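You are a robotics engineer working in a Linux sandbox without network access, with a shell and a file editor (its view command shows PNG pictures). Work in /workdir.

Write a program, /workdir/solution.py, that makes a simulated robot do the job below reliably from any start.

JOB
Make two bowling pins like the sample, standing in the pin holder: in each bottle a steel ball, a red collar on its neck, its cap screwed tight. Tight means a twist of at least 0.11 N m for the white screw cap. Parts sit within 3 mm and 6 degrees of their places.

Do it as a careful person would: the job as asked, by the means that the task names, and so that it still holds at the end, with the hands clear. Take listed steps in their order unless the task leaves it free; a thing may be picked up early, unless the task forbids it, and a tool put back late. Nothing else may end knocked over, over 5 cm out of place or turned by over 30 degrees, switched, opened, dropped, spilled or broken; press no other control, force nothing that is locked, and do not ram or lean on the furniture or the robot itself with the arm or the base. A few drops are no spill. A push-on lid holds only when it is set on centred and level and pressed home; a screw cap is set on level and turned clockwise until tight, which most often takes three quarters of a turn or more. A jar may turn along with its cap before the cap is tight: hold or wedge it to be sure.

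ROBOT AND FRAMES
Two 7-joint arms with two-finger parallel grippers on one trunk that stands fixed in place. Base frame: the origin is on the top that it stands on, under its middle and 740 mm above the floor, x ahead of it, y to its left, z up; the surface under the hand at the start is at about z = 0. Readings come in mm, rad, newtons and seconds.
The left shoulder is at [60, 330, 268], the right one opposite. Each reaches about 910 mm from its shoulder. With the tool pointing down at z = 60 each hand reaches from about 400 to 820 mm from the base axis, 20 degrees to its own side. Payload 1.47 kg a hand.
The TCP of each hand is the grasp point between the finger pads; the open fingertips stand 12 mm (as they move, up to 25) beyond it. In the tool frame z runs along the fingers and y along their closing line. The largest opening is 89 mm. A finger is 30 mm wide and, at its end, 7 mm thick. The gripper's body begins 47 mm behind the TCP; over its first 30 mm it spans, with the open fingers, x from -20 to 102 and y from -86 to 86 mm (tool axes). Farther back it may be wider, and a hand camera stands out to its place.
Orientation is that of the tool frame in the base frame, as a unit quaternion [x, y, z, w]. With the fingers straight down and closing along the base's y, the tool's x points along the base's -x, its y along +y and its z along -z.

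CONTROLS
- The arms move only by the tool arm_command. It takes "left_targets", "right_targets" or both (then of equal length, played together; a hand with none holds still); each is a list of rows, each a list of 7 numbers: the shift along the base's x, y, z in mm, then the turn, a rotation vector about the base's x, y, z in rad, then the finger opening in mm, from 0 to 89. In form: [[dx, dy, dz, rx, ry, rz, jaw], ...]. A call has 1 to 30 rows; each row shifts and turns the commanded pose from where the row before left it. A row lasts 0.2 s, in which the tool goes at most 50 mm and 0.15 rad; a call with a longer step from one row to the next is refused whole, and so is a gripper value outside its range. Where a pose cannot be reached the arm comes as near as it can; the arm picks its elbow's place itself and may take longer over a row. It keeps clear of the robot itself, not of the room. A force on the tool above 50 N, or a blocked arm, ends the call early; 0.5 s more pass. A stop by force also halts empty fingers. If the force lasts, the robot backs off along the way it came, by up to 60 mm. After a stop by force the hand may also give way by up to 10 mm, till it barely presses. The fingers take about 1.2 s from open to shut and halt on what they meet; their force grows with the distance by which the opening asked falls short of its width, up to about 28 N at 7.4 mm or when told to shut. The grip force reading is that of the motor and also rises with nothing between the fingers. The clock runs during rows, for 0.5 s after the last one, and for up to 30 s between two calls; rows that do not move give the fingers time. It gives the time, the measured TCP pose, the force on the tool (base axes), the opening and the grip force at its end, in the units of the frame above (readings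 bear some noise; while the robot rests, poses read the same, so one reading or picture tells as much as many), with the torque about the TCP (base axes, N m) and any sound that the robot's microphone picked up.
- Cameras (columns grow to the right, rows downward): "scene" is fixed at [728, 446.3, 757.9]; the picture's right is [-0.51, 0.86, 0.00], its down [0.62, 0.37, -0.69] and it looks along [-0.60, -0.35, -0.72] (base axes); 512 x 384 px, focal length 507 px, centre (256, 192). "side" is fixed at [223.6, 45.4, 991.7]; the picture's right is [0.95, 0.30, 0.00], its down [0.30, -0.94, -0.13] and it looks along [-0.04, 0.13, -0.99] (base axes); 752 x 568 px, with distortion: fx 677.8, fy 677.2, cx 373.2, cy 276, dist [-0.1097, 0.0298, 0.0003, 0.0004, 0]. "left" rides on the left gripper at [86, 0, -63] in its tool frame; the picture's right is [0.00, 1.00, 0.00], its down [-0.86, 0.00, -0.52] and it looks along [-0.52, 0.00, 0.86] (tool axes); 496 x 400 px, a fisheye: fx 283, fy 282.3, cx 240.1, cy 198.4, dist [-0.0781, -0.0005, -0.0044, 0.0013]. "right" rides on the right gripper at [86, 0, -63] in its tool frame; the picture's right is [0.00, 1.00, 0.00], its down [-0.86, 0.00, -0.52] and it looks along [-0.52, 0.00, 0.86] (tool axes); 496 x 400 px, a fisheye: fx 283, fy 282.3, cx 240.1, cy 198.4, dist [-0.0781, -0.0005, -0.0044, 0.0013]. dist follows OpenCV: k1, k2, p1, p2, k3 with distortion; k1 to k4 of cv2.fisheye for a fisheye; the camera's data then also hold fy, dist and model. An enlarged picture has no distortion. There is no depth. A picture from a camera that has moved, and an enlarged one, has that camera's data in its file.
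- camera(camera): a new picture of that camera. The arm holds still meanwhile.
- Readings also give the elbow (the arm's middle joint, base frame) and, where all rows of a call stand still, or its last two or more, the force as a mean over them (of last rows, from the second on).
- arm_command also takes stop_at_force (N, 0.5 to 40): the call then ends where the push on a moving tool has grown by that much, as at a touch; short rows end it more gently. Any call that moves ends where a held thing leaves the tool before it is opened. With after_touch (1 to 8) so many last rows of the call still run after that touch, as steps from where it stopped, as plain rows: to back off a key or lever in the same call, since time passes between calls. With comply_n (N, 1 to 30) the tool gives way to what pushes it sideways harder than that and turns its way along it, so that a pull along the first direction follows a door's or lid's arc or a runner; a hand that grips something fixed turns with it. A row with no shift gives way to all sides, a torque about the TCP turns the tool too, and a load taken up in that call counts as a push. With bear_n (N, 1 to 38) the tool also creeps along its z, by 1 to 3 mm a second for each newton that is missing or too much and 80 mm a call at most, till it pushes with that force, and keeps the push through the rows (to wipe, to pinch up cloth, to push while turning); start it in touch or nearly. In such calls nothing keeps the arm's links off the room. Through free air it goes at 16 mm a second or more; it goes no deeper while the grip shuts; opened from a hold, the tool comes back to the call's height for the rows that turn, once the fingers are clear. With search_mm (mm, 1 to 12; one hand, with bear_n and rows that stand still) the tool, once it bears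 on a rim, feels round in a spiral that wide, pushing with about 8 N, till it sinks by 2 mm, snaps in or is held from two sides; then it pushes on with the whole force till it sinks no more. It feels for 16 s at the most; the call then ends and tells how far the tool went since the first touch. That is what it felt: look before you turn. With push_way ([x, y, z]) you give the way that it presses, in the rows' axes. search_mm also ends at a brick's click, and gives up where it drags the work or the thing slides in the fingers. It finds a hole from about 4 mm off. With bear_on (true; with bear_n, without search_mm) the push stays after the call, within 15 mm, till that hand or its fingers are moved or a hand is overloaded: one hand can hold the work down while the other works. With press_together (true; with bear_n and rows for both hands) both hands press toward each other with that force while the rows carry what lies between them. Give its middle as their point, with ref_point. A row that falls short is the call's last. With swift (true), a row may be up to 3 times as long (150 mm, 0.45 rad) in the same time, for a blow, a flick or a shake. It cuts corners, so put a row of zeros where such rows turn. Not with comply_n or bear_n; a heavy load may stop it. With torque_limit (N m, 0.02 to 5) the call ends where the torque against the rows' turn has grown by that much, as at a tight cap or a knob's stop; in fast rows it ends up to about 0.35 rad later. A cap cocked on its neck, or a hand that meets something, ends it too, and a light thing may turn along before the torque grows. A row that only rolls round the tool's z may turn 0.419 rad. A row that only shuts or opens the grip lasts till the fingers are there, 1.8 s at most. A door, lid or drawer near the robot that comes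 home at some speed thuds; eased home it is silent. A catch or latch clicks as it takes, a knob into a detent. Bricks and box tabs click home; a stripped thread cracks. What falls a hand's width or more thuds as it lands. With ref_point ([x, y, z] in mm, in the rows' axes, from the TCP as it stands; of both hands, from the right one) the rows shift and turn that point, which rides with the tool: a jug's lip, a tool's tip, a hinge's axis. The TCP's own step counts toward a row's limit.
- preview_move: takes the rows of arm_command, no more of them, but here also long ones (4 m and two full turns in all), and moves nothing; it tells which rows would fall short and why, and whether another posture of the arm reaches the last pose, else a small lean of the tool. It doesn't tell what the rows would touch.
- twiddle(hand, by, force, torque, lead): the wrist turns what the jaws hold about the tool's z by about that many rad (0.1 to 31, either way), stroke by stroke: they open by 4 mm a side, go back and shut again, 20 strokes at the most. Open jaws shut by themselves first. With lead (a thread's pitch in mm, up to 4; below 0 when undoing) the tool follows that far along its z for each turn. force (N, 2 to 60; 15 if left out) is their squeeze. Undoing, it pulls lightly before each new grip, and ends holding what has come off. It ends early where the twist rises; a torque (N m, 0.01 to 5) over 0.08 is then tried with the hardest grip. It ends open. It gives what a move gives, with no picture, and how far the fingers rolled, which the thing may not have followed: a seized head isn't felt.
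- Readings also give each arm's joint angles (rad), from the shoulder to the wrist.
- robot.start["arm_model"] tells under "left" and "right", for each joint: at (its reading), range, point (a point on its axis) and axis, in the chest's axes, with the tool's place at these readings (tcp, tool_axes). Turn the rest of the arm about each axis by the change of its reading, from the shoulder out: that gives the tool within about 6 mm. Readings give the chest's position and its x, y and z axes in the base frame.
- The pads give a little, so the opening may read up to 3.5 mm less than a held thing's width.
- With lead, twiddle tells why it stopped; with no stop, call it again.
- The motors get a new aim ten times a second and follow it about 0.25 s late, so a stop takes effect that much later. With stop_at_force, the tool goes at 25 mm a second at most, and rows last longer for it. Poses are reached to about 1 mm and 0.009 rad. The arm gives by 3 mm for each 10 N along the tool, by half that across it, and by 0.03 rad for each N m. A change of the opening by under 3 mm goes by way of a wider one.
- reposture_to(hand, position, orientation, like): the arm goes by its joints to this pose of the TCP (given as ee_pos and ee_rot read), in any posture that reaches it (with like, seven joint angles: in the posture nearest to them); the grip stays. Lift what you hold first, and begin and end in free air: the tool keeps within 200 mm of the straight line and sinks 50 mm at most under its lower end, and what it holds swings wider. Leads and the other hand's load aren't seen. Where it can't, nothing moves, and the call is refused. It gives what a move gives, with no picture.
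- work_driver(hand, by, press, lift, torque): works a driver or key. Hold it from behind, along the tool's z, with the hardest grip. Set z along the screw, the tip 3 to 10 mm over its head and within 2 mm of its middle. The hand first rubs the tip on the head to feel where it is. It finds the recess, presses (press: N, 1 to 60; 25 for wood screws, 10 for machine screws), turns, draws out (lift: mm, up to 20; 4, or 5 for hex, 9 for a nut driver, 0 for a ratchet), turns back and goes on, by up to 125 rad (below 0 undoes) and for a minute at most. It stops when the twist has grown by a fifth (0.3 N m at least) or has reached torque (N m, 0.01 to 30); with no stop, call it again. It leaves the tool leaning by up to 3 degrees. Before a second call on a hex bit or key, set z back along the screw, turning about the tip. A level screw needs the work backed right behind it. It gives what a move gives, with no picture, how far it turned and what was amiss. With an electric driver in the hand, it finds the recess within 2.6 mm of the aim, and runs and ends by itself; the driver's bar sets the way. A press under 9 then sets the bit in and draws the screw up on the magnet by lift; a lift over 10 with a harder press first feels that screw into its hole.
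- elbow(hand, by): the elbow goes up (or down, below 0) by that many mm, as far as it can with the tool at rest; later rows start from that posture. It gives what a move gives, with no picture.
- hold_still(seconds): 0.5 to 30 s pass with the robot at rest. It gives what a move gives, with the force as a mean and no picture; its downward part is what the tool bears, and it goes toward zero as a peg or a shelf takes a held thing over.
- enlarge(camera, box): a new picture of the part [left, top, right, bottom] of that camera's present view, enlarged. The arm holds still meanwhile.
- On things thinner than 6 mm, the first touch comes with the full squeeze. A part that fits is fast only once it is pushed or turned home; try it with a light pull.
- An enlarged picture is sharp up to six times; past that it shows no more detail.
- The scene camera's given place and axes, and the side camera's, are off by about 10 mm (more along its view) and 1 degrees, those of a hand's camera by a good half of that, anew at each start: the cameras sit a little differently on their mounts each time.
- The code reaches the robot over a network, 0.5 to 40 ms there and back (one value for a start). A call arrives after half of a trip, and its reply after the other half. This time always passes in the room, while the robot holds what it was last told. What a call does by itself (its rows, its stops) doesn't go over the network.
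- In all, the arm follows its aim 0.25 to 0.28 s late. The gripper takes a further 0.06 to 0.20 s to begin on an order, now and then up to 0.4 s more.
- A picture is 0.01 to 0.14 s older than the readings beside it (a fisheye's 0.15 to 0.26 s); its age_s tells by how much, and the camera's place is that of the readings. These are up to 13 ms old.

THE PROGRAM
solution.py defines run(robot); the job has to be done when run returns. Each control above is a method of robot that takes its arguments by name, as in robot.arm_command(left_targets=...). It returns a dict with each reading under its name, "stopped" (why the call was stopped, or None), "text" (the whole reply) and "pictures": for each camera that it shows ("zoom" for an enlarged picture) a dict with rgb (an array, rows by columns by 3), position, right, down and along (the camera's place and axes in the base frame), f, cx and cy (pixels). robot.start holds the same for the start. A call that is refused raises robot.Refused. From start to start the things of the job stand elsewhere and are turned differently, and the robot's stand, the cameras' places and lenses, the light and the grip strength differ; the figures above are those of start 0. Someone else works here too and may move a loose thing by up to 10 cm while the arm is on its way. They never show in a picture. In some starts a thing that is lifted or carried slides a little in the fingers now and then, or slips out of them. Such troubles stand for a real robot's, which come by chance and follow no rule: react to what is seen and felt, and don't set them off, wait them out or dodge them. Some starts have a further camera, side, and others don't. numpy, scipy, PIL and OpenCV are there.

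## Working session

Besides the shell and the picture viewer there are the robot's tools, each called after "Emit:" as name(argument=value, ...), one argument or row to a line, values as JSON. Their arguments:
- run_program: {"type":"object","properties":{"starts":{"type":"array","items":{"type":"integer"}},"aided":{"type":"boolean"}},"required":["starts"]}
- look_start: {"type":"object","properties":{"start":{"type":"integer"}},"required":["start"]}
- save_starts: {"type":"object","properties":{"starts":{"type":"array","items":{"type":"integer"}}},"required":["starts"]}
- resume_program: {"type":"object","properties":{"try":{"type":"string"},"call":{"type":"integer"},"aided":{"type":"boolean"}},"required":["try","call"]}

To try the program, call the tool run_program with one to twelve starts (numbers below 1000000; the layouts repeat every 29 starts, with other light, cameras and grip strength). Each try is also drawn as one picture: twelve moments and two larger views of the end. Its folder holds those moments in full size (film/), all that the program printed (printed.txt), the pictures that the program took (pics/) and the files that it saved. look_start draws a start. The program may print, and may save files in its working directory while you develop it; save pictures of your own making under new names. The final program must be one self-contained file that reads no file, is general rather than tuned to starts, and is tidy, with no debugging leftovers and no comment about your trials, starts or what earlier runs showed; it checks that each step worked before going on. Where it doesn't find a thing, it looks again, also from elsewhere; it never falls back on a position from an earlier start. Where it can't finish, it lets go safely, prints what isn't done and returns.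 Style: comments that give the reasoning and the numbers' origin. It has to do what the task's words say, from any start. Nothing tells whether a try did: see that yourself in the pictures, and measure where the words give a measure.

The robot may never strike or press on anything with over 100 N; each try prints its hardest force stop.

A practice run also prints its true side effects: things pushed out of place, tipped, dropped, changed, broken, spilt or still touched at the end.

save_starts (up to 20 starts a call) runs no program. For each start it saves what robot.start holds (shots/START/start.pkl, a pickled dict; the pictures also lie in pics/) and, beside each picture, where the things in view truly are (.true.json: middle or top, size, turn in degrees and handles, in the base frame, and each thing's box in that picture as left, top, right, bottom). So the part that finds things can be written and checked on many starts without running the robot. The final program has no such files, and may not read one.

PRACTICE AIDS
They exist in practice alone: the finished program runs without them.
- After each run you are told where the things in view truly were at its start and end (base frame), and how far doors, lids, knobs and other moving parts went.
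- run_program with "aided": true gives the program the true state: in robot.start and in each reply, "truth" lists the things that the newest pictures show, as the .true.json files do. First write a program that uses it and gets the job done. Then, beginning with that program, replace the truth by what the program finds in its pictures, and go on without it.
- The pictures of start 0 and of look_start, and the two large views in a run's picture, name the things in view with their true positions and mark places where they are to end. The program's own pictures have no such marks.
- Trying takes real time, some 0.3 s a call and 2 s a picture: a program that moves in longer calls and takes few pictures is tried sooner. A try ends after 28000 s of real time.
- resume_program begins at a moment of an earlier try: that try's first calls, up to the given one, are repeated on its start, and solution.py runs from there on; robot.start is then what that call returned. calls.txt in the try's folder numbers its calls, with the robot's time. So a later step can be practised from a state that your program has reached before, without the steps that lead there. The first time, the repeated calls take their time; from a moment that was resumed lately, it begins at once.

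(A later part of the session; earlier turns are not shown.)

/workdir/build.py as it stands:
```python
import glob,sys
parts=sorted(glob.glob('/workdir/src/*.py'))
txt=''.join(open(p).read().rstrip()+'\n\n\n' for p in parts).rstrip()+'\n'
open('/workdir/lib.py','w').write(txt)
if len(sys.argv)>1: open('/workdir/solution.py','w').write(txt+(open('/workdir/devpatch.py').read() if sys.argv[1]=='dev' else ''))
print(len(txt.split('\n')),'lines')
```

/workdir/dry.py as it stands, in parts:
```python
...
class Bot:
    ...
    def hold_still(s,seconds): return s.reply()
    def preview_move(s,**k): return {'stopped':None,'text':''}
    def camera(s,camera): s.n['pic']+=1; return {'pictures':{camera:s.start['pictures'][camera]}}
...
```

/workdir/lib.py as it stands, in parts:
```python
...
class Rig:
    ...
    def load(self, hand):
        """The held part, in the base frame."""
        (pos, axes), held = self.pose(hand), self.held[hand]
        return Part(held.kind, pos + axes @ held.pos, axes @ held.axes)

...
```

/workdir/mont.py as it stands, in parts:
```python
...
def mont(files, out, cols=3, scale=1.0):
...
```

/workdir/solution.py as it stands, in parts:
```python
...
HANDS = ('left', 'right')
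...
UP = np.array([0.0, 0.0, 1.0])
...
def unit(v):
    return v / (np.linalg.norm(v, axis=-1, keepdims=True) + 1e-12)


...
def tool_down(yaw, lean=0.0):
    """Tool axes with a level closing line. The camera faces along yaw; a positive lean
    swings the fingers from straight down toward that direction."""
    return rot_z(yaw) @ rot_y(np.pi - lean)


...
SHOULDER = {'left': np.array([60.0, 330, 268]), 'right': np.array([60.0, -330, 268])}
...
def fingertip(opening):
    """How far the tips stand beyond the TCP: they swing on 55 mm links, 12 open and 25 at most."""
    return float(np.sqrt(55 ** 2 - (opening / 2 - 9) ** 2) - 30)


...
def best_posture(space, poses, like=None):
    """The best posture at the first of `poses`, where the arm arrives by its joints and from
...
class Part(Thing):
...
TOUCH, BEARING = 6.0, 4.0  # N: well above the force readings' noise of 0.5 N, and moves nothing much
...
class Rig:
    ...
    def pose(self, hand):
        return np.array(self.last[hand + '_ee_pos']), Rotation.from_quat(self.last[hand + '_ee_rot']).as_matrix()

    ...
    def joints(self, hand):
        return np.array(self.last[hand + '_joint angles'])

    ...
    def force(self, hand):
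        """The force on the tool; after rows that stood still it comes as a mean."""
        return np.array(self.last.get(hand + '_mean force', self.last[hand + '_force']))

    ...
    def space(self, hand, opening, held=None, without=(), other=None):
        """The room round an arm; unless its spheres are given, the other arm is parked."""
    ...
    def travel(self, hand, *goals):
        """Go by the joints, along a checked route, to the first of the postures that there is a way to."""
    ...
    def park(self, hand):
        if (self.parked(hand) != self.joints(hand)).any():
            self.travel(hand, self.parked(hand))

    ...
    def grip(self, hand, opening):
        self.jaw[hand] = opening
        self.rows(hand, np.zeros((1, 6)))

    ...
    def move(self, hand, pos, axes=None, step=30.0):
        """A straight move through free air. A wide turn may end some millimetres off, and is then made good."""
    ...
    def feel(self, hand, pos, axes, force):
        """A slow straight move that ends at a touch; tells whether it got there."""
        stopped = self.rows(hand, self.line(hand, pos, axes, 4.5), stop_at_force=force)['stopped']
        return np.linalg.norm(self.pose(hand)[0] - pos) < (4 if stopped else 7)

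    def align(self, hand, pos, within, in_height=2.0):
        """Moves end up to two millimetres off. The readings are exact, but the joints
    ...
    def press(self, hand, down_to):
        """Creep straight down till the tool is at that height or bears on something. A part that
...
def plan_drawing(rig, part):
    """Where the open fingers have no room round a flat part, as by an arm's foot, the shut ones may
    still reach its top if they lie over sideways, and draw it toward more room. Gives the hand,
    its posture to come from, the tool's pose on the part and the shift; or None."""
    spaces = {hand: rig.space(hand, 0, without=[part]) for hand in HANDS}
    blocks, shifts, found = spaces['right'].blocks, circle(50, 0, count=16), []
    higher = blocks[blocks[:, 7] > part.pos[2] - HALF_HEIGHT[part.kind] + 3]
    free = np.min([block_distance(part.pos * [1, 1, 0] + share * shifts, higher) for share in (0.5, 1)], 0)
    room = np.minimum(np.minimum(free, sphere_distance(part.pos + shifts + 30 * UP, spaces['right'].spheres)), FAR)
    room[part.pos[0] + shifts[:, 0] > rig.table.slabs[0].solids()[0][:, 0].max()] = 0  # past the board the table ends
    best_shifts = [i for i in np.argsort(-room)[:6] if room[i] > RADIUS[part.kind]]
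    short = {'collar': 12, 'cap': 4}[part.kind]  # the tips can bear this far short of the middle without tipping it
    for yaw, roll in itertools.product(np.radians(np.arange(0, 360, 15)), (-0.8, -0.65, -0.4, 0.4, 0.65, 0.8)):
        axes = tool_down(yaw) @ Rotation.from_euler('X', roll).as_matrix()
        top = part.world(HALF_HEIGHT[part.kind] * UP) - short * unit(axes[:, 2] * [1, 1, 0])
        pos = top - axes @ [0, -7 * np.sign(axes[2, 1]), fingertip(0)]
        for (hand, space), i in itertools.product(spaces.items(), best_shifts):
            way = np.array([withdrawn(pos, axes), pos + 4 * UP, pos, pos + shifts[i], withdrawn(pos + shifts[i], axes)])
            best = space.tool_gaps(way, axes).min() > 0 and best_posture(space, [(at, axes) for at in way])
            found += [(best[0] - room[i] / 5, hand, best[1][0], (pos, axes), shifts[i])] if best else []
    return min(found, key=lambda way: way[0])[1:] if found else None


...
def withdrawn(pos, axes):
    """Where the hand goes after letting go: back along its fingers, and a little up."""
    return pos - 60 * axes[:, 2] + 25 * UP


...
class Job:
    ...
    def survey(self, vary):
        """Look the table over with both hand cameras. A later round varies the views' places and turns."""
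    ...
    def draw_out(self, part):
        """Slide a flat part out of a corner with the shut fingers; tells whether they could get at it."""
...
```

Emit:
run_program(
  starts=[174005,174013,174014,174015,174019,174020,174021,174022,174025,174026,174027,174028],
)

```text
start 174005: the program ran to its end; ended at 513 s after 325 calls; force stops 0; side effects: none; picture: runs/094_start174005/film.png
truly, at the start (base frame, mm): empty white bottle middle [115.0, -15.0, 56.0], turned 172.0 degrees; steel ball middle [426.0, 150.0, 8.0], turned 86.0 degrees; red collar middle [387.0, 196.0, 11.0], turned -71.0 degrees; empty white bottle middle [281.0, 38.0, 62.0], turned 103.0 degrees; steel ball middle [238.0, 388.0, 14.0], turned 85.0 degrees; red collar middle [143.0, 205.0, 5.0], turned 58.0 degrees; white screw cap middle [408.0, -45.0, 16.0], turned -158.0 degrees; white screw cap middle [452.0, 200.0, 10.0], turned 84.0 degrees; red t-shirt middle [348.0, 580.0, 22.0]; pin work board middle [310.0, 160.0, 73.0], turned 90.0 degrees; green long-sleeved shirt middle [319.0, -251.0, 26.0]; pin holder middle [270.0, 160.0, 15.0], turned 90.0 degrees
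truly, at the end (base frame, mm): empty white bottle middle [272.0, 117.0, 68.0], turned 164.0 degrees; steel ball middle [272.0, 117.0, 24.0], turned 116.0 degrees; red collar middle [272.0, 117.0, 101.0], turned -64.0 degrees; empty white bottle middle [270.0, 203.0, 68.0], turned 122.0 degrees; steel ball middle [270.0, 203.0, 24.0], turned 92.0 degrees; red collar middle [269.0, 202.0, 101.0], turned 45.0 degrees; white screw cap middle [272.0, 117.0, 118.0], turned 78.0 degrees; white screw cap middle [270.0, 203.0, 118.0], turned -58.0 degrees; red t-shirt middle [348.0, 580.0, 22.0]; green long-sleeved shirt middle [319.0, -251.0, 26.0]; folded t-shirt middle [89.0, 550.0, 31.0], turned 91.0 degrees; folded t-shirt middle [90.0, 558.0, 10.0], turned 89.0 degrees
Both pins are made.

start 174013: the program ran to its end; ended at 551 s after 337 calls; force stops 0; side effects: none; picture: runs/094_start174013/film.png
truly, at the start (base frame, mm): empty white bottle middle [125.0, 244.0, 56.0], turned -2.0 degrees; steel ball middle [180.0, 396.0, 14.0], turned -6.0 degrees; red collar middle [325.0, 261.0, 11.0], turned -86.0 degrees; empty white bottle middle [405.0, 236.0, 56.0], turned -67.0 degrees; steel ball middle [265.0, 391.0, 14.0], turned 143.0 degrees; red collar middle [300.0, 492.0, 5.0], turned 9.0 degrees; white screw cap middle [307.0, -15.0, 16.0], turned 66.0 degrees; white screw cap middle [108.0, 56.0, 10.0], turned -124.0 degrees; folded t-shirt middle [39.0, 600.0, 31.0], turned 91.0 degrees; folded t-shirt middle [40.0, 608.0, 10.0], turned 89.0 degrees; pin work board middle [260.0, 210.0, 73.0], turned 90.0 degrees; green long-sleeved shirt middle [269.0, -201.0, 26.0]; red t-shirt middle [298.0, 630.0, 22.0]; pin holder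 middle [220.0, 210.0, 15.0], turned 90.0 degrees
truly, at the end (base frame, mm): empty white bottle middle [221.0, 254.0, 68.0], turned 70.0 degrees; steel ball middle [221.0, 254.0, 24.0], turned -47.0 degrees; red collar middle [220.0, 166.0, 101.0], turned -75.0 degrees; empty white bottle middle [220.0, 167.0, 68.0], turned -85.0 degrees; steel ball middle [220.0, 167.0, 24.0], turned -137.0 degrees; red collar middle [221.0, 253.0, 101.0], turned -22.0 degrees; white screw cap middle [220.0, 167.0, 118.0], turned -77.0 degrees; white screw cap middle [221.0, 254.0, 118.0], turned 62.0 degrees; red t-shirt middle [298.0, 630.0, 22.0]; green long-sleeved shirt middle [269.0, -201.0, 26.0]
Both pins are made.

start 174014: the program ran to its end; ended at 603 s after 376 calls; force stops 0; side effects: none; picture: runs/094_start174014/film.png
truly, at the start (base frame, mm): empty white bottle middle [374.0, 332.0, 62.0], turned -148.0 degrees; steel ball middle [159.0, 452.0, 8.0], turned -56.0 degrees; red collar middle [275.0, 536.0, 5.0], turned -40.0 degrees; empty white bottle middle [135.0, 155.0, 56.0], turned -85.0 degrees; steel ball middle [165.0, 497.0, 8.0], turned -79.0 degrees; red collar middle [449.0, 358.0, 5.0], turned -78.0 degrees; white screw cap middle [400.0, 187.0, 16.0], turned -103.0 degrees; white screw cap middle [399.0, 249.0, 16.0], turned -141.0 degrees; green long-sleeved shirt middle [319.0, -151.0, 26.0]; pin work board middle [310.0, 260.0, 73.0], turned 90.0 degrees; pin holder middle [270.0, 260.0, 15.0], turned 90.0 degrees; red t-shirt middle [348.0, 680.0, 22.0]
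truly, at the end (base frame, mm): empty white bottle middle [270.0, 303.0, 68.0], turned -171.0 degrees; steel ball middle [271.0, 217.0, 24.0], turned -136.0 degrees; red collar middle [271.0, 303.0, 101.0], turned -130.0 degrees; empty white bottle middle [271.0, 217.0, 68.0], turned -94.0 degrees; steel ball middle [270.0, 303.0, 24.0], turned 157.0 degrees; red collar middle [271.0, 216.0, 101.0], turned -102.0 degrees; white screw cap middle [271.0, 217.0, 118.0], turned 96.0 degrees; white screw cap middle [270.0, 303.0, 118.0], turned 130.0 degrees; red t-shirt middle [348.0, 680.0, 22.0]; green long-sleeved shirt middle [319.0, -151.0, 26.0]; folded t-shirt middle [89.0, 650.0, 31.0], turned 91.0 degrees; folded t-shirt middle [90.0, 658.0, 10.0], turned 89.0 degrees
Setback: the pin is not right down in its hole, or its cap not right down on it
Both pins are made.

start 174015: the program ran to its end; ended at 572 s after 367 calls; force stops 0; side effects: none; picture: runs/094_start174015/film.png
truly, at the start (base frame, mm): empty white bottle middle [106.0, 67.0, 56.0], turned 92.0 degrees; steel ball middle [389.0, 32.0, 8.0], turned 152.0 degrees; red collar middle [30.0, 232.0, 5.0], turned 56.0 degrees; empty white bottle middle [103.0, 137.0, 56.0], turned -86.0 degrees; steel ball middle [299.0, 120.0, 14.0], turned -171.0 degrees; red collar middle [234.0, 285.0, 11.0], turned 110.0 degrees; white screw cap middle [350.0, 119.0, 16.0], turned -129.0 degrees; white screw cap middle [320.0, -84.0, 16.0], turned -123.0 degrees; pin work board middle [260.0, 110.0, 73.0], turned 90.0 degrees; pin holder middle [220.0, 110.0, 15.0], turned 90.0 degrees; red t-shirt middle [298.0, 530.0, 22.0]; green long-sleeved shirt middle [269.0, -301.0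, 26.0]
truly, at the end (base frame, mm): empty white bottle middle [221.0, 68.0, 68.0], turned 53.0 degrees; steel ball middle [221.0, 68.0, 24.0], turned 148.0 degrees; red collar middle [221.0, 69.0, 101.0], turned -10.0 degrees; empty white bottle middle [222.0, 155.0, 68.0], turned -115.0 degrees; steel ball middle [222.0, 155.0, 24.0], turned 12.0 degrees; red collar middle [222.0, 155.0, 101.0], turned 109.0 degrees; white screw cap middle [222.0, 155.0, 118.0], turned 90.0 degrees; white screw cap middle [221.0, 68.0, 118.0], turned 27.0 degrees; red t-shirt middle [298.0, 530.0, 22.0]; green long-sleeved shirt middle [269.0, -301.0, 26.0]
Setback: the right hand did not get hold of the cap
Both pins are made.

start 174019: the program ran to its end; ended at 512 s after 332 calls; force stops 0; side effects: none; picture: runs/094_start174019/film.png
truly, at the start (base frame, mm): empty white bottle middle [341.0, 136.0, 62.0], turned 26.0 degrees; steel ball middle [132.0, 44.0, 8.0], turned 49.0 degrees; red collar middle [110.0, 234.0, 5.0], turned -30.0 degrees; empty white bottle middle [392.0, 254.0, 56.0], turned -177.0 degrees; steel ball middle [381.0, 73.0, 8.0], turned -82.0 degrees; red collar middle [372.0, 375.0, 9.0], turned 160.0 degrees; white screw cap middle [352.0, 309.0, 16.0], turned 164.0 degrees; white screw cap middle [286.0, 270.0, 16.0], turned -91.0 degrees; pin work board middle [260.0, 210.0, 73.0], turned 90.0 degrees; pin holder middle [220.0, 210.0, 15.0], turned 90.0 degrees; red t-shirt middle [298.0, 630.0, 22.0]; green long-sleeved shirt middle [269.0, -201.0, 26.0]
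truly, at the end (base frame, mm): empty white bottle middle [220.0, 168.0, 68.0], turned 27.0 degrees; steel ball middle [220.0, 168.0, 24.0], turned -85.0 degrees; red collar middle [221.0, 167.0, 101.0], turned -19.0 degrees; empty white bottle middle [219.0, 253.0, 68.0], turned -147.0 degrees; steel ball middle [219.0, 253.0, 24.0], turned -15.0 degrees; red collar middle [220.0, 253.0, 101.0], turned -156.0 degrees; white screw cap middle [219.0, 253.0, 118.0], turned 77.0 degrees; white screw cap middle [220.0, 168.0, 118.0], turned 85.0 degrees; red t-shirt middle [298.0, 630.0, 22.0]; green long-sleeved shirt middle [269.0, -201.0, 26.0]
Both pins are made.

start 174020: the program ran to its end; ended at 564 s after 348 calls; force stops 0; side effects: none; picture: runs/094_start174020/film.png
truly, at the start (base frame, mm): empty white bottle middle [428.0, 40.0, 19.0], turned -77.0 degrees; steel ball middle [84.0, 135.0, 8.0], turned -62.0 degrees; red collar middle [294.0, 336.0, 11.0], turned 37.0 degrees; empty white bottle middle [415.0, -88.0, 56.0], turned -164.0 degrees; steel ball middle [148.0, -6.0, 8.0], turned -75.0 degrees; red collar middle [57.0, 134.0, 5.0], turned 159.0 degrees; white screw cap middle [140.0, 187.0, 10.0], turned -33.0 degrees; white screw cap middle [402.0, 82.0, 10.0], turned -37.0 degrees; red t-shirt middle [298.0, 530.0, 22.0]; pin work board middle [260.0, 110.0, 73.0], turned 90.0 degrees; pin holder middle [220.0, 110.0, 15.0], turned 90.0 degrees
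truly, at the end (base frame, mm): empty white bottle middle [222.0, 155.0, 68.0], turned 36.0 degrees; steel ball middle [222.0, 155.0, 24.0], turned -82.0 degrees; red collar middle [221.0, 155.0, 101.0], turned 66.0 degrees; empty white bottle middle [220.0, 68.0, 68.0], turned -167.0 degrees; steel ball middle [220.0, 68.0, 24.0], turned -18.0 degrees; red collar middle [219.0, 68.0, 101.0], turned 141.0 degrees; white screw cap middle [222.0, 155.0, 118.0], turned 125.0 degrees; white screw cap middle [220.0, 68.0, 118.0], turned 147.0 degrees; red t-shirt middle [298.0, 530.0, 22.0]; green long-sleeved shirt middle [269.0, -301.0, 26.0]
Setback: the right hand was stopped: stopped in row 5 (right hand): the held thing left the tool; the commanded pose is now the measured one
Both pins are made.

start 174021: the program ran to its end; ended at 623 s after 371 calls; force stops 0; side effects: none; picture: runs/094_start174021/film.png
truly, at the start (base frame, mm): empty white bottle middle [486.0, 23.0, 19.0], turned 93.0 degrees; steel ball middle [179.0, 169.0, 8.0], turned -160.0 degrees; red collar middle [169.0, 301.0, 5.0], turned 8.0 degrees; empty white bottle middle [369.0, 187.0, 62.0], turned -90.0 degrees; steel ball middle [319.0, 408.0, 14.0], turned 31.0 degrees; red collar middle [201.0, 389.0, 9.0], turned 72.0 degrees; white screw cap middle [435.0, 150.0, 10.0], turned -154.0 degrees; white screw cap middle [370.0, 386.0, 16.0], turned -154.0 degrees; pin work board middle [310.0, 160.0, 73.0], turned 90.0 degrees; red t-shirt middle [348.0, 580.0, 22.0]; pin holder middle [270.0, 160.0, 15.0], turned 90.0 degrees; green long-sleeved shirt middle [319.0, -251.0, 26.0]; folded t-shirt middle [89.0, 550.0, 31.0], turned 91.0 degrees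; folded t-shirt middle [90.0, 558.0, 10.0], turned 89.0 degrees
truly, at the end (base frame, mm): empty white bottle middle [274.0, 117.0, 68.0], turned -122.0 degrees; steel ball middle [274.0, 117.0, 24.0], turned -169.0 degrees; red collar middle [113.0, 347.0, 5.0], turned 7.0 degrees; empty white bottle middle [273.0, 204.0, 68.0], turned -88.0 degrees; steel ball middle [273.0, 204.0, 24.0], turned 20.0 degrees; red collar middle [275.0, 117.0, 101.0], turned 118.0 degrees; white screw cap middle [274.0, 117.0, 118.0], turned 63.0 degrees; white screw cap middle [370.0, 386.0, 16.0], turned -154.0 degrees; red t-shirt middle [348.0, 580.0, 22.0]; green long-sleeved shirt middle [319.0, -251.0, 26.0]; folded t-shirt middle [89.0, 550.0, 31.0], turned 91.0 degrees; folded t-shirt middle [90.0, 558.0, 10.0], turned 89.0 degrees
Setback: the right hand did not get hold of the collar
Setback: no collar was found
Setback: no collar was found
Setback: no collar was found
Setback: no collar was found
Not done for one pin: put the collar in, put the cap in, tighten the cap

start 174022: the program ran to its end; ended at 524 s after 327 calls; force stops 0; side effects: none; picture: runs/094_start174022/film.png
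truly, at the start (base frame, mm): empty white bottle middle [386.0, 346.0, 62.0], turned -84.0 degrees; steel ball middle [171.0, 502.0, 8.0], turned -103.0 degrees; red collar middle [423.0, 478.0, 9.0], turned -69.0 degrees; empty white bottle middle [395.0, 72.0, 62.0], turned -1.0 degrees; steel ball middle [186.0, 434.0, 8.0], turned -55.0 degrees; red collar middle [270.0, 535.0, 5.0], turned -128.0 degrees; white screw cap middle [470.0, 279.0, 10.0], turned -157.0 degrees; white screw cap middle [464.0, 150.0, 10.0], turned -62.0 degrees; folded t-shirt middle [89.0, 650.0, 31.0], turned 91.0 degrees; folded t-shirt middle [89.0, 658.0, 10.0], turned 89.0 degrees; red t-shirt middle [348.0, 680.0, 22.0]; green long-sleeved shirt middle [319.0, -151.0, 26.0]; pin work board middle [310.0, 260.0, 73.0], turned 90.0 degrees; pin holder middle [270.0, 260.0, 15.0], turned 90.0 degrees
truly, at the end (base frame, mm): empty white bottle middle [270.0, 305.0, 68.0], turned -110.0 degrees; steel ball middle [270.0, 305.0, 24.0], turned -113.0 degrees; red collar middle [270.0, 216.0, 101.0], turned 139.0 degrees; empty white bottle middle [270.0, 217.0, 68.0], turned 48.0 degrees; steel ball middle [270.0, 217.0, 24.0], turned 52.0 degrees; red collar middle [269.0, 304.0, 101.0], turned 143.0 degrees; white screw cap middle [270.0, 305.0, 118.0], turned 8.0 degrees; white screw cap middle [270.0, 217.0, 118.0], turned 174.0 degrees; red t-shirt middle [348.0, 680.0, 22.0]; green long-sleeved shirt middle [319.0, -151.0, 26.0]; folded t-shirt middle [89.0, 650.0, 31.0], turned 91.0 degrees; folded t-shirt middle [89.0, 658.0, 10.0], turned 89.0 degrees
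Both pins are made.

start 174025: the program ran to its end; ended at 583 s after 370 calls; force stops 0; side effects: none; picture: runs/094_start174025/film.png
truly, at the start (base frame, mm): empty white bottle middle [399.0, -32.0, 56.0], turned -49.0 degrees; steel ball middle [377.0, 277.0, 8.0], turned -126.0 degrees; red collar middle [113.0, 230.0, 5.0], turned 71.0 degrees; empty white bottle middle [136.0, -44.0, 56.0], turned 14.0 degrees; steel ball middle [395.0, 76.0, 8.0], turned -104.0 degrees; red collar middle [344.0, 99.0, 11.0], turned -97.0 degrees; white screw cap middle [256.0, 278.0, 16.0], turned -14.0 degrees; white screw cap middle [149.0, 85.0, 13.0], turned 60.0 degrees; red t-shirt middle [298.0, 530.0, 22.0]; pin holder middle [220.0, 110.0, 15.0], turned 90.0 degrees; pin work board middle [260.0, 110.0, 73.0], turned 90.0 degrees
truly, at the end (base frame, mm): empty white bottle middle [219.0, 154.0, 68.0], turned -39.0 degrees; steel ball middle [219.0, 154.0, 24.0], turned 140.0 degrees; red collar middle [219.0, 154.0, 101.0], turned 82.0 degrees; empty white bottle middle [219.0, 67.0, 68.0], turned 50.0 degrees; steel ball middle [219.0, 67.0, 24.0], turned -120.0 degrees; red collar middle [220.0, 67.0, 101.0], turned -65.0 degrees; white screw cap middle [219.0, 154.0, 118.0], turned 144.0 degrees; white screw cap middle [219.0, 67.0, 118.0], turned -65.0 degrees; red t-shirt middle [298.0, 530.0, 22.0]; green long-sleeved shirt middle [269.0, -301.0, 26.0]
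Setback: the right hand did not get hold of the cap
Both pins are made.

start 174026: the program ran to its end; ended at 550 s after 342 calls; force stops 0; side effects: none; picture: runs/094_start174026/film.png
truly, at the start (base frame, mm): empty white bottle middle [382.0, -12.0, 62.0], turned 33.0 degrees; steel ball middle [190.0, 297.0, 8.0], turned -114.0 degrees; red collar middle [341.0, 434.0, 5.0], turned -99.0 degrees; empty white bottle middle [403.0, 147.0, 62.0], turned -171.0 degrees; steel ball middle [352.0, 123.0, 14.0], turned 129.0 degrees; red collar middle [143.0, 182.0, 5.0], turned -105.0 degrees; white screw cap middle [154.0, 71.0, 10.0], turned 70.0 degrees; white screw cap middle [408.0, 368.0, 16.0], turned -18.0 degrees; pin work board middle [310.0, 160.0, 73.0], turned 90.0 degrees; red t-shirt middle [348.0, 580.0, 22.0]; pin holder middle [270.0, 160.0, 15.0], turned 90.0 degrees; green long-sleeved shirt middle [319.0, -251.0, 26.0]; folded t-shirt middle [89.0, 550.0, 31.0], turned 91.0 degrees
truly, at the end (base frame, mm): empty white bottle middle [271.0, 118.0, 68.0], turned 29.0 degrees; steel ball middle [270.0, 204.0, 24.0], turned -118.0 degrees; red collar middle [270.0, 204.0, 101.0], turned -141.0 degrees; empty white bottle middle [270.0, 204.0, 68.0], turned -135.0 degrees; steel ball middle [271.0, 118.0, 24.0], turned 91.0 degrees; red collar middle [270.0, 118.0, 101.0], turned -106.0 degrees; white screw cap middle [271.0, 118.0, 118.0], turned -104.0 degrees; white screw cap middle [270.0, 204.0, 118.0], turned 126.0 degrees; red t-shirt middle [348.0, 580.0, 22.0]; green long-sleeved shirt middle [319.0, -251.0, 26.0]; folded t-shirt middle [89.0, 550.0, 31.0], turned 91.0 degrees; folded t-shirt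 middle [89.0, 558.0, 10.0], turned 89.0 degrees
Both pins are made.

start 174027: the program ran to its end; ended at 528 s after 335 calls; force stops 0; side effects: none; picture: runs/094_start174027/film.png
truly, at the start (base frame, mm): empty white bottle middle [278.0, 125.0, 62.0], turned 102.0 degrees; steel ball middle [196.0, 228.0, 8.0], turned 166.0 degrees; red collar middle [452.0, 206.0, 5.0], turned -2.0 degrees; empty white bottle middle [355.0, 57.0, 62.0], turned -177.0 degrees; steel ball middle [335.0, 341.0, 14.0], turned -79.0 degrees; red collar middle [458.0, 328.0, 5.0], turned -35.0 degrees; white screw cap middle [420.0, 102.0, 13.0], turned -26.0 degrees; white screw cap middle [97.0, 429.0, 10.0], turned 94.0 degrees; green long-sleeved shirt middle [319.0, -151.0, 26.0]; pin work board middle [310.0, 260.0, 73.0], turned 90.0 degrees; red t-shirt middle [348.0, 680.0, 22.0]; pin holder middle [270.0, 260.0, 15.0], turned 90.0 degrees; folded t-shirt middle [89.0, 650.0, 31.0], turned 91.0 degrees; folded t-shirt middle [89.0, 658.0, 10.0], turned 89.0 degrees
truly, at the end (base frame, mm): empty white bottle middle [270.0, 305.0, 68.0], turned 118.0 degrees; steel ball middle [272.0, 219.0, 24.0], turned 150.0 degrees; red collar middle [272.0, 218.0, 101.0], turned 29.0 degrees; empty white bottle middle [272.0, 219.0, 68.0], turned -172.0 degrees; steel ball middle [270.0, 305.0, 24.0], turned 27.0 degrees; red collar middle [271.0, 304.0, 101.0], turned -107.0 degrees; white screw cap middle [272.0, 219.0, 118.0], turned -170.0 degrees; white screw cap middle [270.0, 305.0, 118.0], turned -148.0 degrees; red t-shirt middle [348.0, 680.0, 22.0]; green long-sleeved shirt middle [319.0, -151.0, 26.0]; folded t-shirt middle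 [89.0, 650.0, 31.0], turned 91.0 degrees; folded t-shirt middle [89.0, 658.0, 10.0], turned 89.0 degrees
Both pins are made.

start 174028: the program ran to its end; ended at 577 s after 337 calls; force stops 0; side effects: none; picture: runs/094_start174028/film.png
truly, at the start (base frame, mm): empty white bottle middle [381.0, 169.0, 56.0], turned -90.0 degrees; steel ball middle [388.0, 404.0, 8.0], turned -44.0 degrees; red collar middle [358.0, 485.0, 11.0], turned 124.0 degrees; empty white bottle middle [250.0, 103.0, 62.0], turned 63.0 degrees; steel ball middle [113.0, 192.0, 8.0], turned -90.0 degrees; red collar middle [314.0, 332.0, 11.0], turned 34.0 degrees; white screw cap middle [398.0, 579.0, 10.0], turned -77.0 degrees; white screw cap middle [74.0, 452.0, 10.0], turned 146.0 degrees; green long-sleeved shirt middle [269.0, -101.0, 26.0]; pin work board middle [260.0, 310.0, 73.0], turned 90.0 degrees; pin holder middle [220.0, 310.0, 15.0], turned 90.0 degrees; red t-shirt middle [298.0, 730.0, 22.0]
truly, at the end (base frame, mm): empty white bottle middle [220.0, 354.0, 68.0], turned -178.0 degrees; steel ball middle [220.0, 354.0, 24.0], turned 18.0 degrees; red collar middle [219.0, 354.0, 101.0], turned -174.0 degrees; empty white bottle middle [221.0, 268.0, 68.0], turned 63.0 degrees; steel ball middle [221.0, 268.0, 24.0], turned -45.0 degrees; red collar middle [222.0, 268.0, 101.0], turned 59.0 degrees; white screw cap middle [220.0, 354.0, 118.0], turned -44.0 degrees; white screw cap middle [221.0, 268.0, 118.0], turned -159.0 degrees; red t-shirt middle [298.0, 730.0, 22.0]; green long-sleeved shirt middle [269.0, -101.0, 26.0]
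Both pins are made.
```

```bash
cd /workdir && grep -n -B6 -A4 "^KEEP_OUT" src/b_arm.py && sed -n '/^def fingertip/,/^def block/p' src/b_arm.py | head -50; cat exp_foot.py | head -40; grep -E "camera|enlarge" runs/094_start174021/calls.txt | sed -n 22,42p | tr '\n' ';'; python3 - <<'E'
import glob,json,cv2,numpy as np,mont
ims=[]
for f in sorted(glob.glob('runs/094_start174021/pics/*t.json'))[16:32]:
    d=json.load(open(f)); im=cv2.imread(f[:-4]+'png')
    R=np.array([d['right'],d['down'],d['along']]); p=R@(np.array([113,347,5.])-d['position'])
    if p[2]<=0: continue
    K=np.array([[d['f'],0,d['cx']],[0,d['fy'],d['cy']],[0,0,1]])
    u=cv2.fisheye.projectPoints(p.reshape(1,1,3),np.zeros(3),np.zeros(3),K,np.array(d['dist']))[0].ravel()
    if 0<u[0]<496 and 0<u[1]<400: ims.append(cv2.resize(cv2.getRectSubPix(im,(80,80),tuple(map(float,u))),(160,160)))
mont.mont(ims,'v/m.png',7)
E
```

```text
106-    chain((0, 60, 0, 38), (0, -15, 0, 40), (-76, 0, 0, 42), (-76, 0, 60, 40))]
107-LINK_OF = np.concatenate([np.full(len(link), j) for j, link in enumerate(LINKS)])
108-# The camera post between the arms and its plate, which the robot does not avoid by itself.
109-POST = np.vstack([chain((-5, 0, 0, 16), (-145, 0, 800, 16)), [(-8, 0, 65, 36)]]
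110-                 + [chain((-110, y, 78, 15), (56, y, 105, 13)) for y in (-15, 15)])
111-# The robot halts any hand that comes into this zone round its left column (mapped with preview_move).
112:KEEP_OUT = np.array([(67, 333, z, 77.0) for z in range(62, 240, 25)])
113-# Gripper body, rear box, flange, camera and its boom, in the tool frame.
114-GRIPPER_BODY = np.array(
115-    [(4, y, -70, 25) for y in (-30, -10, 10, 30)] + [(0, y, z, 36) for y in (-18, 18) for z in (-105, -135)]
116-    + [(-42, 0, -98, 22), (0, 0, -175, 50), (90, 0, -80, 22), (72, 0, -98, 15), (52, 0, -113, 15)], float)
def fingertip(opening):
    """How far the tips stand beyond the TCP: they swing on 55 mm links, 12 open and 25 at most."""
    return float(np.sqrt(55 ** 2 - (opening / 2 - 9) ** 2) - 30)


def gripper_spheres(opening):
    tip, half = fingertip(opening), opening / 2
    knuckle = np.interp(opening, [0, 16, 37, 55, 89], [55, 61, 69, 76, 87]) - 9
    knuckle_z = np.interp(opening, [0, 16, 37, 55, 89], [-41, -43, -48, -55, -70])
    finger = np.array(
        [(x, half + 3.5, tip - d, 3.5) for x in (-11.5, -4, 4, 11.5) for d in (3.5, 9.5)]
        + [(x, half + 6.5, tip - d, 6.5) for x in (-9, 0, 9) for d in (18, 27, 36)]
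        + [(0, half + 9, tip - 46, 11), (0, half + 17, tip - 60, 11), (0, knuckle, knuckle_z, 10),
           (0, (knuckle + 40) / 2, (knuckle_z - 95) / 2, 13)])
    return np.vstack([finger, finger * [1, -1, 1, 1], GRIPPER_BODY])


def arm_spheres(hand, q):
    """Centres (postures x spheres x 3) and radii of the links' spheres."""
    axes, origins = link_frames(hand, np.atleast_2d(q))
    mirror = [1, 1 if hand == 'left' else -1, 1]
    centres = [(link[:, :3] * mirror) @ axes[j].transpose(0, 2, 1) + origins[j][:, None]
               for j, link in enumerate(LINKS)]
    return np.concatenate(centres, 1), np.concatenate([link[:, 3] for link in LINKS])


def block(centre, top, radius=0.0, half=(0.0, 0.0), yaw=0.0):


def run(robot):
    import re
    class P:
        def __getattr__(s, n): return getattr(robot, n)
    p = P(); st = dict(robot.hold_still(seconds=0.5)); st['pictures'] = {h: robot.camera(camera=h)['pictures'][h] for h in HANDS}; p.start = st
    job = Job(p); job.survey(0); rig = job.rig
    for hand, az in (('right', -44), ('right', 0), ('left', 0)):
        rig.park(OTHER[hand]); rig.grip(hand, 47)
        out = rot_z(np.radians(az))[:, 0]
        for lean, offs in ((30, (-50, -25, 0, 25, 50)), (20, (-25, 0, 25)), (37, (0,)), (-45, (120, 180, 240))):
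            res = []
            for off in offs:
                axes = tool_down(np.radians(az + 180 + off), np.radians(lean))
                R0 = 140
                mid = SHOULDER['left'] * [1, 1, 0] + R0 * out + 5 * UP
                pos = mid - axes @ grip_point('collar', np.radians(lean), 1.0)
                sp = rig.space(hand, 47)
                f = best_posture(sp, [(pos + 110 * UP, axes), (pos + 16 * UP, axes)], rig.joints(hand))
                if not f: res.append('%d: -' % off); continue
                try:
                    rig.travel(hand, f[1][0])
                except Setback as e:
                    res.append('%d: x' % off); continue
                rows = [[*map(float, pos - rig.pose(hand)[0] - 15 * out), 0, 0, 0, 47]] + [[*map(float, -2.5 * out), 0, 0, 0, 47]] * 29
                t = robot.preview_move(**{hand + '_targets': rows})['text']
                m = re.search(r'rows? (\d+)', t)
                res.append('%d: %s %s' % (off, R0 - 15 - 2.5 * (int(m[1]) - 2) if m else 'all', (re.search(r'would meet ([a-z\' ]*)', t) or [0, ''])[1][:14]))
            print(hand, az, lean, ' | '.join(res), flush=True)
    print(t[:600])
101 151.3 s enlarge;110 162.7 s enlarge;121 178.3 s enlarge;126 190.6 s camera;137 209.5 s camera;139 211.3 s camera;141 214.9 s camera;143 217.7 s camera;145 224.3 s camera;148 230.3 s camera;150 232.6 s camera;152 236.5 s camera;154 238.4 s camera;156 240.6 s camera;158 250.5 s enlarge;162 260.9 s camera;172 273.8 s enlarge;184 289.4 s enlarge;186 291.3 s enlarge;189 296.5 s camera;191 298.9 s camera;
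```

View /workdir/v/m.png

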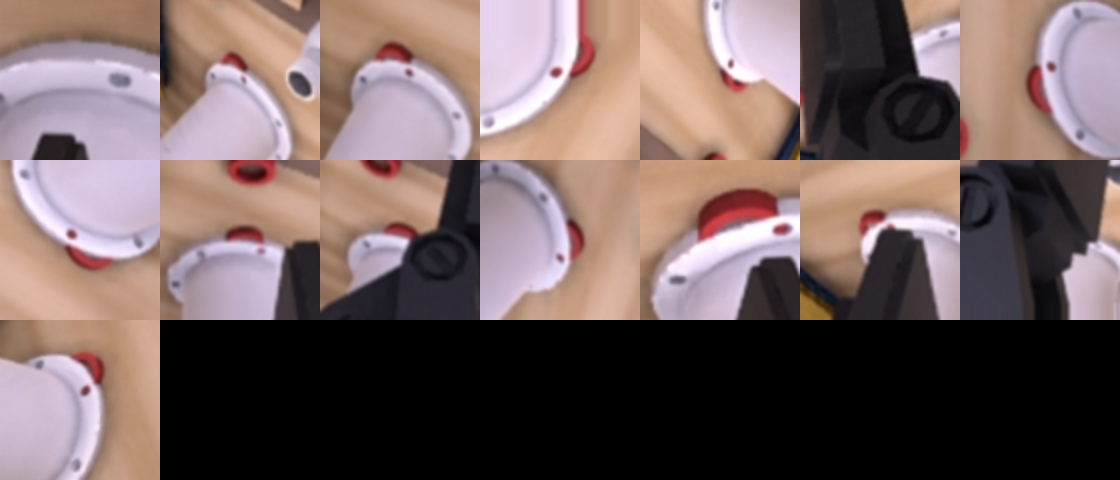

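```bash
cd /workdir && sed -n 92,101p src/b_arm.py && cat shim.py && python3 build.py dev && sed -i "s/short = {'collar': 12, 'cap': 4}\[part.kind\]/short = SHORT[0]/" solution.py && cat >> solution.py <<'E'

SHORT=[12]
def run(robot):
    class P:
        def __getattr__(s, n): return getattr(robot, n)
    p = P(); st = dict(robot.hold_still(seconds=0.5)); st['pictures'] = {h: robot.camera(camera=h)['pictures'][h] for h in HANDS}; p.start = st
    job = Job(p); job.survey(0); rig = job.rig
    part = Part('collar', (113, 347, 5)); job.table.loose.append(part)
    _pk.dump(dict(last={k:v for k,v in rig.last.items() if k!='pictures'}), open('state.pkl','wb'))
    for s in (12, 14, 15.5, 17, 18.5, 20, 22):
        SHORT[0] = s; plan = plan_drawing(rig, part)
        print(s, plan and (plan[0], plan[2][0], plan[2][1][:, 2], plan[3]))
        if plan: break
    print(job.draw_out(part))
    print([t['centre'] for t in robot.camera(camera='scene')['truth'] if 'collar' in t['name']])
E
```

```text
    spheres = [knots[:1]]
    for a, b in zip(knots, knots[1:]):
        count = int(np.ceil(np.linalg.norm((b - a)[:3]) / min(a[3], b[3])))
        spheres.append(np.linspace(a, b, count + 1)[1:])
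    return np.vstack(spheres)


# The left arm's links, each in its own frame, traced from pictures of the robot.
LINKS = [
    np.vstack([chain((0, 0, -268, 64), (0, 0, -215, 50), (0, 0, -110, 50), (0, 20, 0, 48), (0, -70, 0, 48))]),

_run2 = run
def run(robot):
    class P:
        def __getattr__(s, n): return getattr(robot, n)
    p = P(); st = dict(robot.hold_still(seconds=0.5)); st['pictures'] = {h: robot.camera(camera=h)['pictures'][h] for h in HANDS}; p.start = st
    _run2(p)
1967 lines
```

Emit:
resume_program(
  try="094_start174021",
  call=156,
  aided=true,
)

```text
start 174021: the program ran to its end; ended at 287 s after 27 calls; force stops 0; side effects: none; picture: runs/095_start174021/film.png
truly, at the start (base frame, mm): empty white bottle middle [486.0, 23.0, 19.0], turned 93.0 degrees; steel ball middle [179.0, 169.0, 8.0], turned -160.0 degrees; red collar middle [169.0, 301.0, 5.0], turned 8.0 degrees; empty white bottle middle [369.0, 187.0, 62.0], turned -90.0 degrees; steel ball middle [319.0, 408.0, 14.0], turned 31.0 degrees; red collar middle [201.0, 389.0, 9.0], turned 72.0 degrees; white screw cap middle [435.0, 150.0, 10.0], turned -154.0 degrees; white screw cap middle [370.0, 386.0, 16.0], turned -154.0 degrees; pin work board middle [310.0, 160.0, 73.0], turned 90.0 degrees; red t-shirt middle [348.0, 580.0, 22.0]; pin holder middle [270.0, 160.0, 15.0], turned 90.0 degrees; green long-sleeved shirt middle [319.0, -251.0, 26.0]; folded t-shirt middle [89.0, 550.0, 31.0], turned 91.0 degrees; folded t-shirt middle [90.0, 558.0, 10.0], turned 89.0 degrees
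truly, at the end (base frame, mm): empty white bottle middle [270.0, 118.0, 68.0], turned -121.0 degrees; steel ball middle [270.0, 118.0, 24.0], turned -172.0 degrees; red collar middle [113.0, 347.0, 5.0], turned 7.0 degrees; empty white bottle middle [272.0, 203.0, 68.0], turned -90.0 degrees; steel ball middle [272.0, 203.0, 24.0], turned -121.0 degrees; red collar middle [201.0, 389.0, 9.0], turned 72.0 degrees; white screw cap middle [435.0, 150.0, 10.0], turned -154.0 degrees; white screw cap middle [370.0, 386.0, 16.0], turned -154.0 degrees; pin holder middle [270.0, 160.0, 15.0], turned 90.0 degrees; pin work board middle [310.0, 160.0, 73.0], turned 90.0 degrees; green long-sleeved shirt middle [319.0, -251.0, 26.0]; red t-shirt middle [348.0, 580.0, 22.0]
12 None
14 None
15.5 None
17 None
18.5 None
20 None
22 None
False
[[113.0, 347.0, 5.0], [201.0, 389.0, 9.0]]
```

```bash
cd /workdir && cp solution.py exp_draw.py && cp solution_094.py solution.py && tail -12 runs/095*/log.txt | cut -c1-260
```

```text
  98  252 #4       rep r 0  [330.4, 119.6, 279.9] F [0.4, 0.5, -0.1] Tz -0.02 -0.01 w 13.9 q7 0.937  
  99  254 #6       rep r 0  [429.0, 20.6, 289.8] F [-0.4, -0.3, 0.2] Tz 0.01 0.01 w 13.9 q7 0.934  
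 101  258 #8       rep r 0  [249.8, 150.2, 289.7] F [0.6, 0.5, -0.6] Tz 0.0 -0.01 w 13.9 q7 -0.48  
 103  261 #10       rep r 0  [230.0, -20.0, 290.2] F [0.1, 0.6, -0.7] Tz -0.02 0.01 w 13.9 q7 -2.077  
 105  263 #12       rep r 0  [417.0, -384.5, 330.4] F [0.1, 0.5, 0.1] Tz 0.02 0.04 w 13.9 q7 -2.082  
 106  266 #13       rep l 0  [259.9, 520.3, 289.7] F [0.4, -0.3, 1.1] Tz 0.02 0.01 w 30.0 q7 0.698  
 108  268 #15       rep l 0  [340.3, 469.6, 280.0] F [0.5, -1.2, 0.5] Tz 0.01 0.01 w 30.0 q7 -0.394  
 109  270 #17       rep l 0  [430.5, 269.9, 290.3] F [-0.6, 1.1, -1.2] Tz 0.01 -0.01 w 30.0 q7 0.188  
 111  271 #19       rep l 0  [305.3, 158.0, 229.5] F [0.4, -0.1, -0.3] Tz 0.02 0.02 w 30.0 q7 0.185  
 112  274 #20       rep l 0  [310.5, 380.1, 289.5] F [-0.7, 0.7, 0.5] Tz 0.0 0.0 w 30.0 q7 -1.428  
 114  276 #22       rep l 0  [319.5, 250.0, 290.1] F [0.4, -1.3, -0.4] Tz 0.02 -0.02 w 30.0 q7 -2.574  
 122  276 #23  found [('cap', [437.0, 151.0, 10.0], 0), ('cap', [370.0, 387.0, 16.0], 0), ('col', [201.0, 390.0, 9.0], 13)] [1, 1] [271.3 160.7   0. ]
```

```bash
cd /workdir && python3 build.py dev && cat >> solution.py <<'E'

def run(robot):
    import re
    class P:
        def __getattr__(s, n): return getattr(robot, n)
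    p = P(); st = dict(robot.hold_still(seconds=0.5)); st['pictures'] = {h: robot.camera(camera=h)['pictures'][h] for h in HANDS}; p.start = st
    job = Job(p); job.survey(0); rig = job.rig
    tru = lambda: [t['centre'] for t in robot.camera(camera='scene')['truth'] + robot.camera(camera='right')['truth'] if 'collar' in t['name'] and t['centre'][0] < 195]
    foot = SHOULDER['left'] * [1, 1, 0]; c = np.array([113, 347, 0.]); out = unit(c - foot); az = np.arctan2(out[1], out[0])
    hand = 'right'; rig.park('left'); rig.grip(hand, 0); best = []
    for roll in (0.65, 0.8, 0.95):
      for off in (-0.5, -0.25, 0):
        for sg in (1, -1):
            axes = tool_down(az + off + sg * np.pi / 2) @ Rotation.from_euler('X', roll).as_matrix()
            if axes[:, 2] @ out > 0: axes = tool_down(az + off + sg * np.pi / 2) @ Rotation.from_euler('X', -roll).as_matrix()
            at = lambda r, z, axes=axes: foot + r * out + z * UP - axes @ [0, -7 * np.sign(axes[2, 1]), fingertip(0)]
            f = best_posture(rig.space(hand, 0), [(withdrawn(at(95, 12), axes), axes), (at(95, 12), axes)], rig.joints(hand))
            if not f: print(roll, off, sg, '-'); continue
            try: rig.travel(hand, f[1][0])
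            except Setback: print(roll, off, sg, 'x'); continue
            rows = [[*map(float, at(95, 11) - rig.pose(hand)[0]), 0, 0, 0, 0]] + [[*map(float, -1.5 * out), 0, 0, 0, 0]] * 29
            t = robot.preview_move(**{hand + '_targets': rows})['text']; m = re.search(r'rows? (\d+)', t)
            r = 95 - 1.5 * (int(m[1]) - 2) if m and 'short' in t else 50
            print(roll, off, sg, r, (re.search(r'would meet ([a-z\' ]*)', t) or [0, ''])[1][:24]); best.append((r + 5 * abs(off), r, f[1][0], axes, at))
    _, r, q, axes, at = min(best, key=lambda b: b[0]); r = max(r + 0.5, 71.5)
    rig.travel(hand, q); rig.feel(hand, at(r, 15), axes, TOUCH); rig.align(hand, at(r, 14), 0.7)
    rig.press(hand, at(r, 7)[2]); print(r, rig.pose(hand)[0] - at(r, 10), rig.force(hand), tru())
    rig.rows(hand, [np.r_[40 * out, 0, 0, 0] / 20] * 20, bear_n=BEARING, push_way=[0, 0, -1])
    print(rig.pose(hand)[0] - at(r, 10)); rig.move(hand, withdrawn(*rig.pose(hand)), step=12); print(tru())
E
```

```text
1967 lines
```

Emit:
resume_program(
  try="094_start174021",
  call=156,
  aided=true,
)

```text
start 174021: the program crashed; ended at 326 s after 46 calls; force stops 0; side effects: none; picture: runs/096_start174021/film.png
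truly, at the start (base frame, mm): empty white bottle middle [486.0, 23.0, 19.0], turned 93.0 degrees; steel ball middle [179.0, 169.0, 8.0], turned -160.0 degrees; red collar middle [169.0, 301.0, 5.0], turned 8.0 degrees; empty white bottle middle [369.0, 187.0, 62.0], turned -90.0 degrees; steel ball middle [319.0, 408.0, 14.0], turned 31.0 degrees; red collar middle [201.0, 389.0, 9.0], turned 72.0 degrees; white screw cap middle [435.0, 150.0, 10.0], turned -154.0 degrees; white screw cap middle [370.0, 386.0, 16.0], turned -154.0 degrees; pin work board middle [310.0, 160.0, 73.0], turned 90.0 degrees; red t-shirt middle [348.0, 580.0, 22.0]; pin holder middle [270.0, 160.0, 15.0], turned 90.0 degrees; green long-sleeved shirt middle [319.0, -251.0, 26.0]; folded t-shirt middle [89.0, 550.0, 31.0], turned 91.0 degrees; folded t-shirt middle [90.0, 558.0, 10.0], turned 89.0 degrees
truly, at the end (base frame, mm): empty white bottle middle [270.0, 118.0, 68.0], turned -121.0 degrees; steel ball middle [270.0, 118.0, 24.0], turned -172.0 degrees; red collar middle [113.0, 347.0, 5.0], turned 7.0 degrees; empty white bottle middle [272.0, 203.0, 68.0], turned -90.0 degrees; red collar middle [205.0, 394.0, 10.0], turned 69.0 degrees; white screw cap middle [435.0, 150.0, 10.0], turned -154.0 degrees; white screw cap middle [370.0, 386.0, 16.0], turned -154.0 degrees; pin holder middle [270.0, 160.0, 15.0], turned 90.0 degrees; folded t-shirt middle [89.0, 550.0, 31.0], turned 91.0 degrees; folded t-shirt middle [90.0, 558.0, 10.0], turned 89.0 degrees; pin work board middle [310.0, 160.0, 73.0], turned 90.0 degrees; red t-shirt middle [348.0, 580.0, 22.0]
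0.65 -0.5 1 92.0 the robot's body
0.65 -0.5 -1 93.5 the robot's body
0.65 -0.25 1 -
0.65 -0.25 -1 -
0.65 0 1 -
0.65 0 -1 -
0.8 -0.5 1 -
0.8 -0.5 -1 -
0.8 -0.25 1 -
0.8 -0.25 -1 -
0.8 0 1 -
0.8 0 -1 -
0.95 -0.5 1 -
0.95 -0.5 -1 -
0.95 -0.25 1 -
0.95 -0.25 -1 -
0.95 0 1 -
0.95 0 -1 -
92.5 [  7.6   0.2 -11.4] [ 0.1 -0.7  1.2] [[113.0, 347.0, 5.0], [113.0, 347.0, 5.0]]
[ 33.5   8.4 -11.3]
Traceback (most recent call last):
  File "solution.py", line 2073, in run
    print(rig.pose(hand)[0] - at(r, 10)); rig.move(hand, withdrawn(*rig.pose(hand)), step=12); print(tru())
                                          ~~~~~~~~^^^^^^^^^^^^^^^^^^^^^^^^^^^^^^^^^^^^^^^^^^^
  File "solution.py", line 1171, in move
    raise Setback(f'the {hand} hand cannot reach that far')
<run_path>.Setback: the right hand cannot reach that far
```

```bash
cd /workdir && cp solution.py exp_draw.py && cp solution_094.py solution.py && tail -12 runs/096*/log.txt | cut -c1-260
```

```text
  40  307 #28       rep r 0  [194.7, 350.2, 108.1] F [0.2, 0.3, -0.9] Tz 0.02 -0.01 w 0.1 q7 2.789  
  42  311 #29       arm r 19 {'stop_at_force': 6.0} [164.3, 356.5, 50.6] F [0.6, -0.6, 0.3] Tz -0.01 -0.02 w 0.1 q7 2.749  ["right hand out of reach, approached as far as the arm can: row 16 (row 16: the arm would meet the robot's body; short by 5.0 mm and 0.0
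  42  312 #30       arm r 2  [164.4, 356.5, 50.8] F [0.4, -0.6, -0.2] Tz -0.01 0.04 w 0.1 q7 2.749  ["right hand out of reach, approached as far as the arm can: row 1 (row 1: the arm would meet the robot's body; short by 10.0 mm and 0.0 rad)"]
  42  313 #31       arm r 2  [164.4, 356.5, 50.8] F [0.6, 0.2, 0.7] Tz 0.01 -0.01 w 0.1 q7 2.749  ["right hand out of reach, approached as far as the arm can: row 1 (row 1: the arm would meet the robot's body; short by 11.0 mm and 0.0 rad)"]
  42  313 #32       arm r 2  [164.4, 356.5, 50.8] F [0.1, -0.2, 0.1] Tz -0.01 -0.02 w 0.1 q7 2.749  ["right hand out of reach, approached as far as the arm can: row 1 (row 1: the arm would meet the robot's body; short by 10.0 mm and 0.0 rad)"]
  43  314 #33       arm r 2  [164.4, 356.5, 50.8] F [0.7, -0.4, 0.8] Tz 0.01 0.0 w 0.1 q7 2.749  ["right hand out of reach, approached as far as the arm can: row 1 (row 1: the arm would meet the robot's body; short by 10.0 mm and 0.0 rad)"]
  43  315 #34       arm r 2  [164.4, 356.5, 50.8] F [-0.4, 0.3, -0.2] Tz -0.02 0.01 w 0.1 q7 2.749  ["right hand out of reach, approached as far as the arm can: row 1 (row 1: the arm would meet the robot's body; short by 11.0 mm and 0.0 rad)"]
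  44  317 #35       arm r 8 {'bear_n': 4.0} [164.2, 356.4, 34.3] F [0.0, 0.02, -0.03] Tz -0.01 0.0 w 0.1 q7 2.737  
  45  319 #36       arm r 8 {'bear_n': 4.0} [164.6, 356.7, 22.1] F [0.09, -0.73, 1.19] Tz -0.03 0.0 w 0.1 q7 2.73  
  47  323 #37       arm r 20 {'bear_n': 4.0} [190.5, 364.9, 22.2] F [-2.7, -1.6, 4.5] Tz -0.02 0.01 w 0.1 q7 2.822  ['right hand out of reach, approached as far as the arm can: row 15 (row 15: the arm is stretched; short by 1.0 mm and 0.0 rad)']
  48  325 #38       arm r 8  [210.6, 358.5, 61.5] F [0.3, -0.2, -0.7] Tz 0.01 0.01 w 0.1 q7 2.899  ['right hand out of reach, approached as far as the arm can: row 5 (row 5: the arm is stretched; short by 12.0 mm and 0.0 rad)']
  48  326 #39       arm r 5  [213.8, 356.9, 70.7] F [0.6, 0.2, -0.5] Tz -0.01 -0.02 w 0.1 q7 2.908  ['right hand out of reach, approached as far as the arm can: row 2 (row 2: the arm is stretched; short by 9.0 mm and 0.0 rad)']
```

```bash
cd /workdir && sed -e "s/hand = 'right'; rig.park('left'); rig.grip(hand, 0); best/hand = 'left'; rig.park('right'); rig.grip(hand, 0); best/; s/for off in (-0.5, -0.25, 0):/for off in (-0.4, 0, 0.4):/; s/for roll in (0.65, 0.8, 0.95):/for roll in (0.65, 0.8, 0.92):/" -e "s/^    rig.travel(hand, q); rig.feel(hand, at(r, 15)/    if r > 76: return\n&/" exp_draw.py > solution.py
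```

```text
(no output)
```

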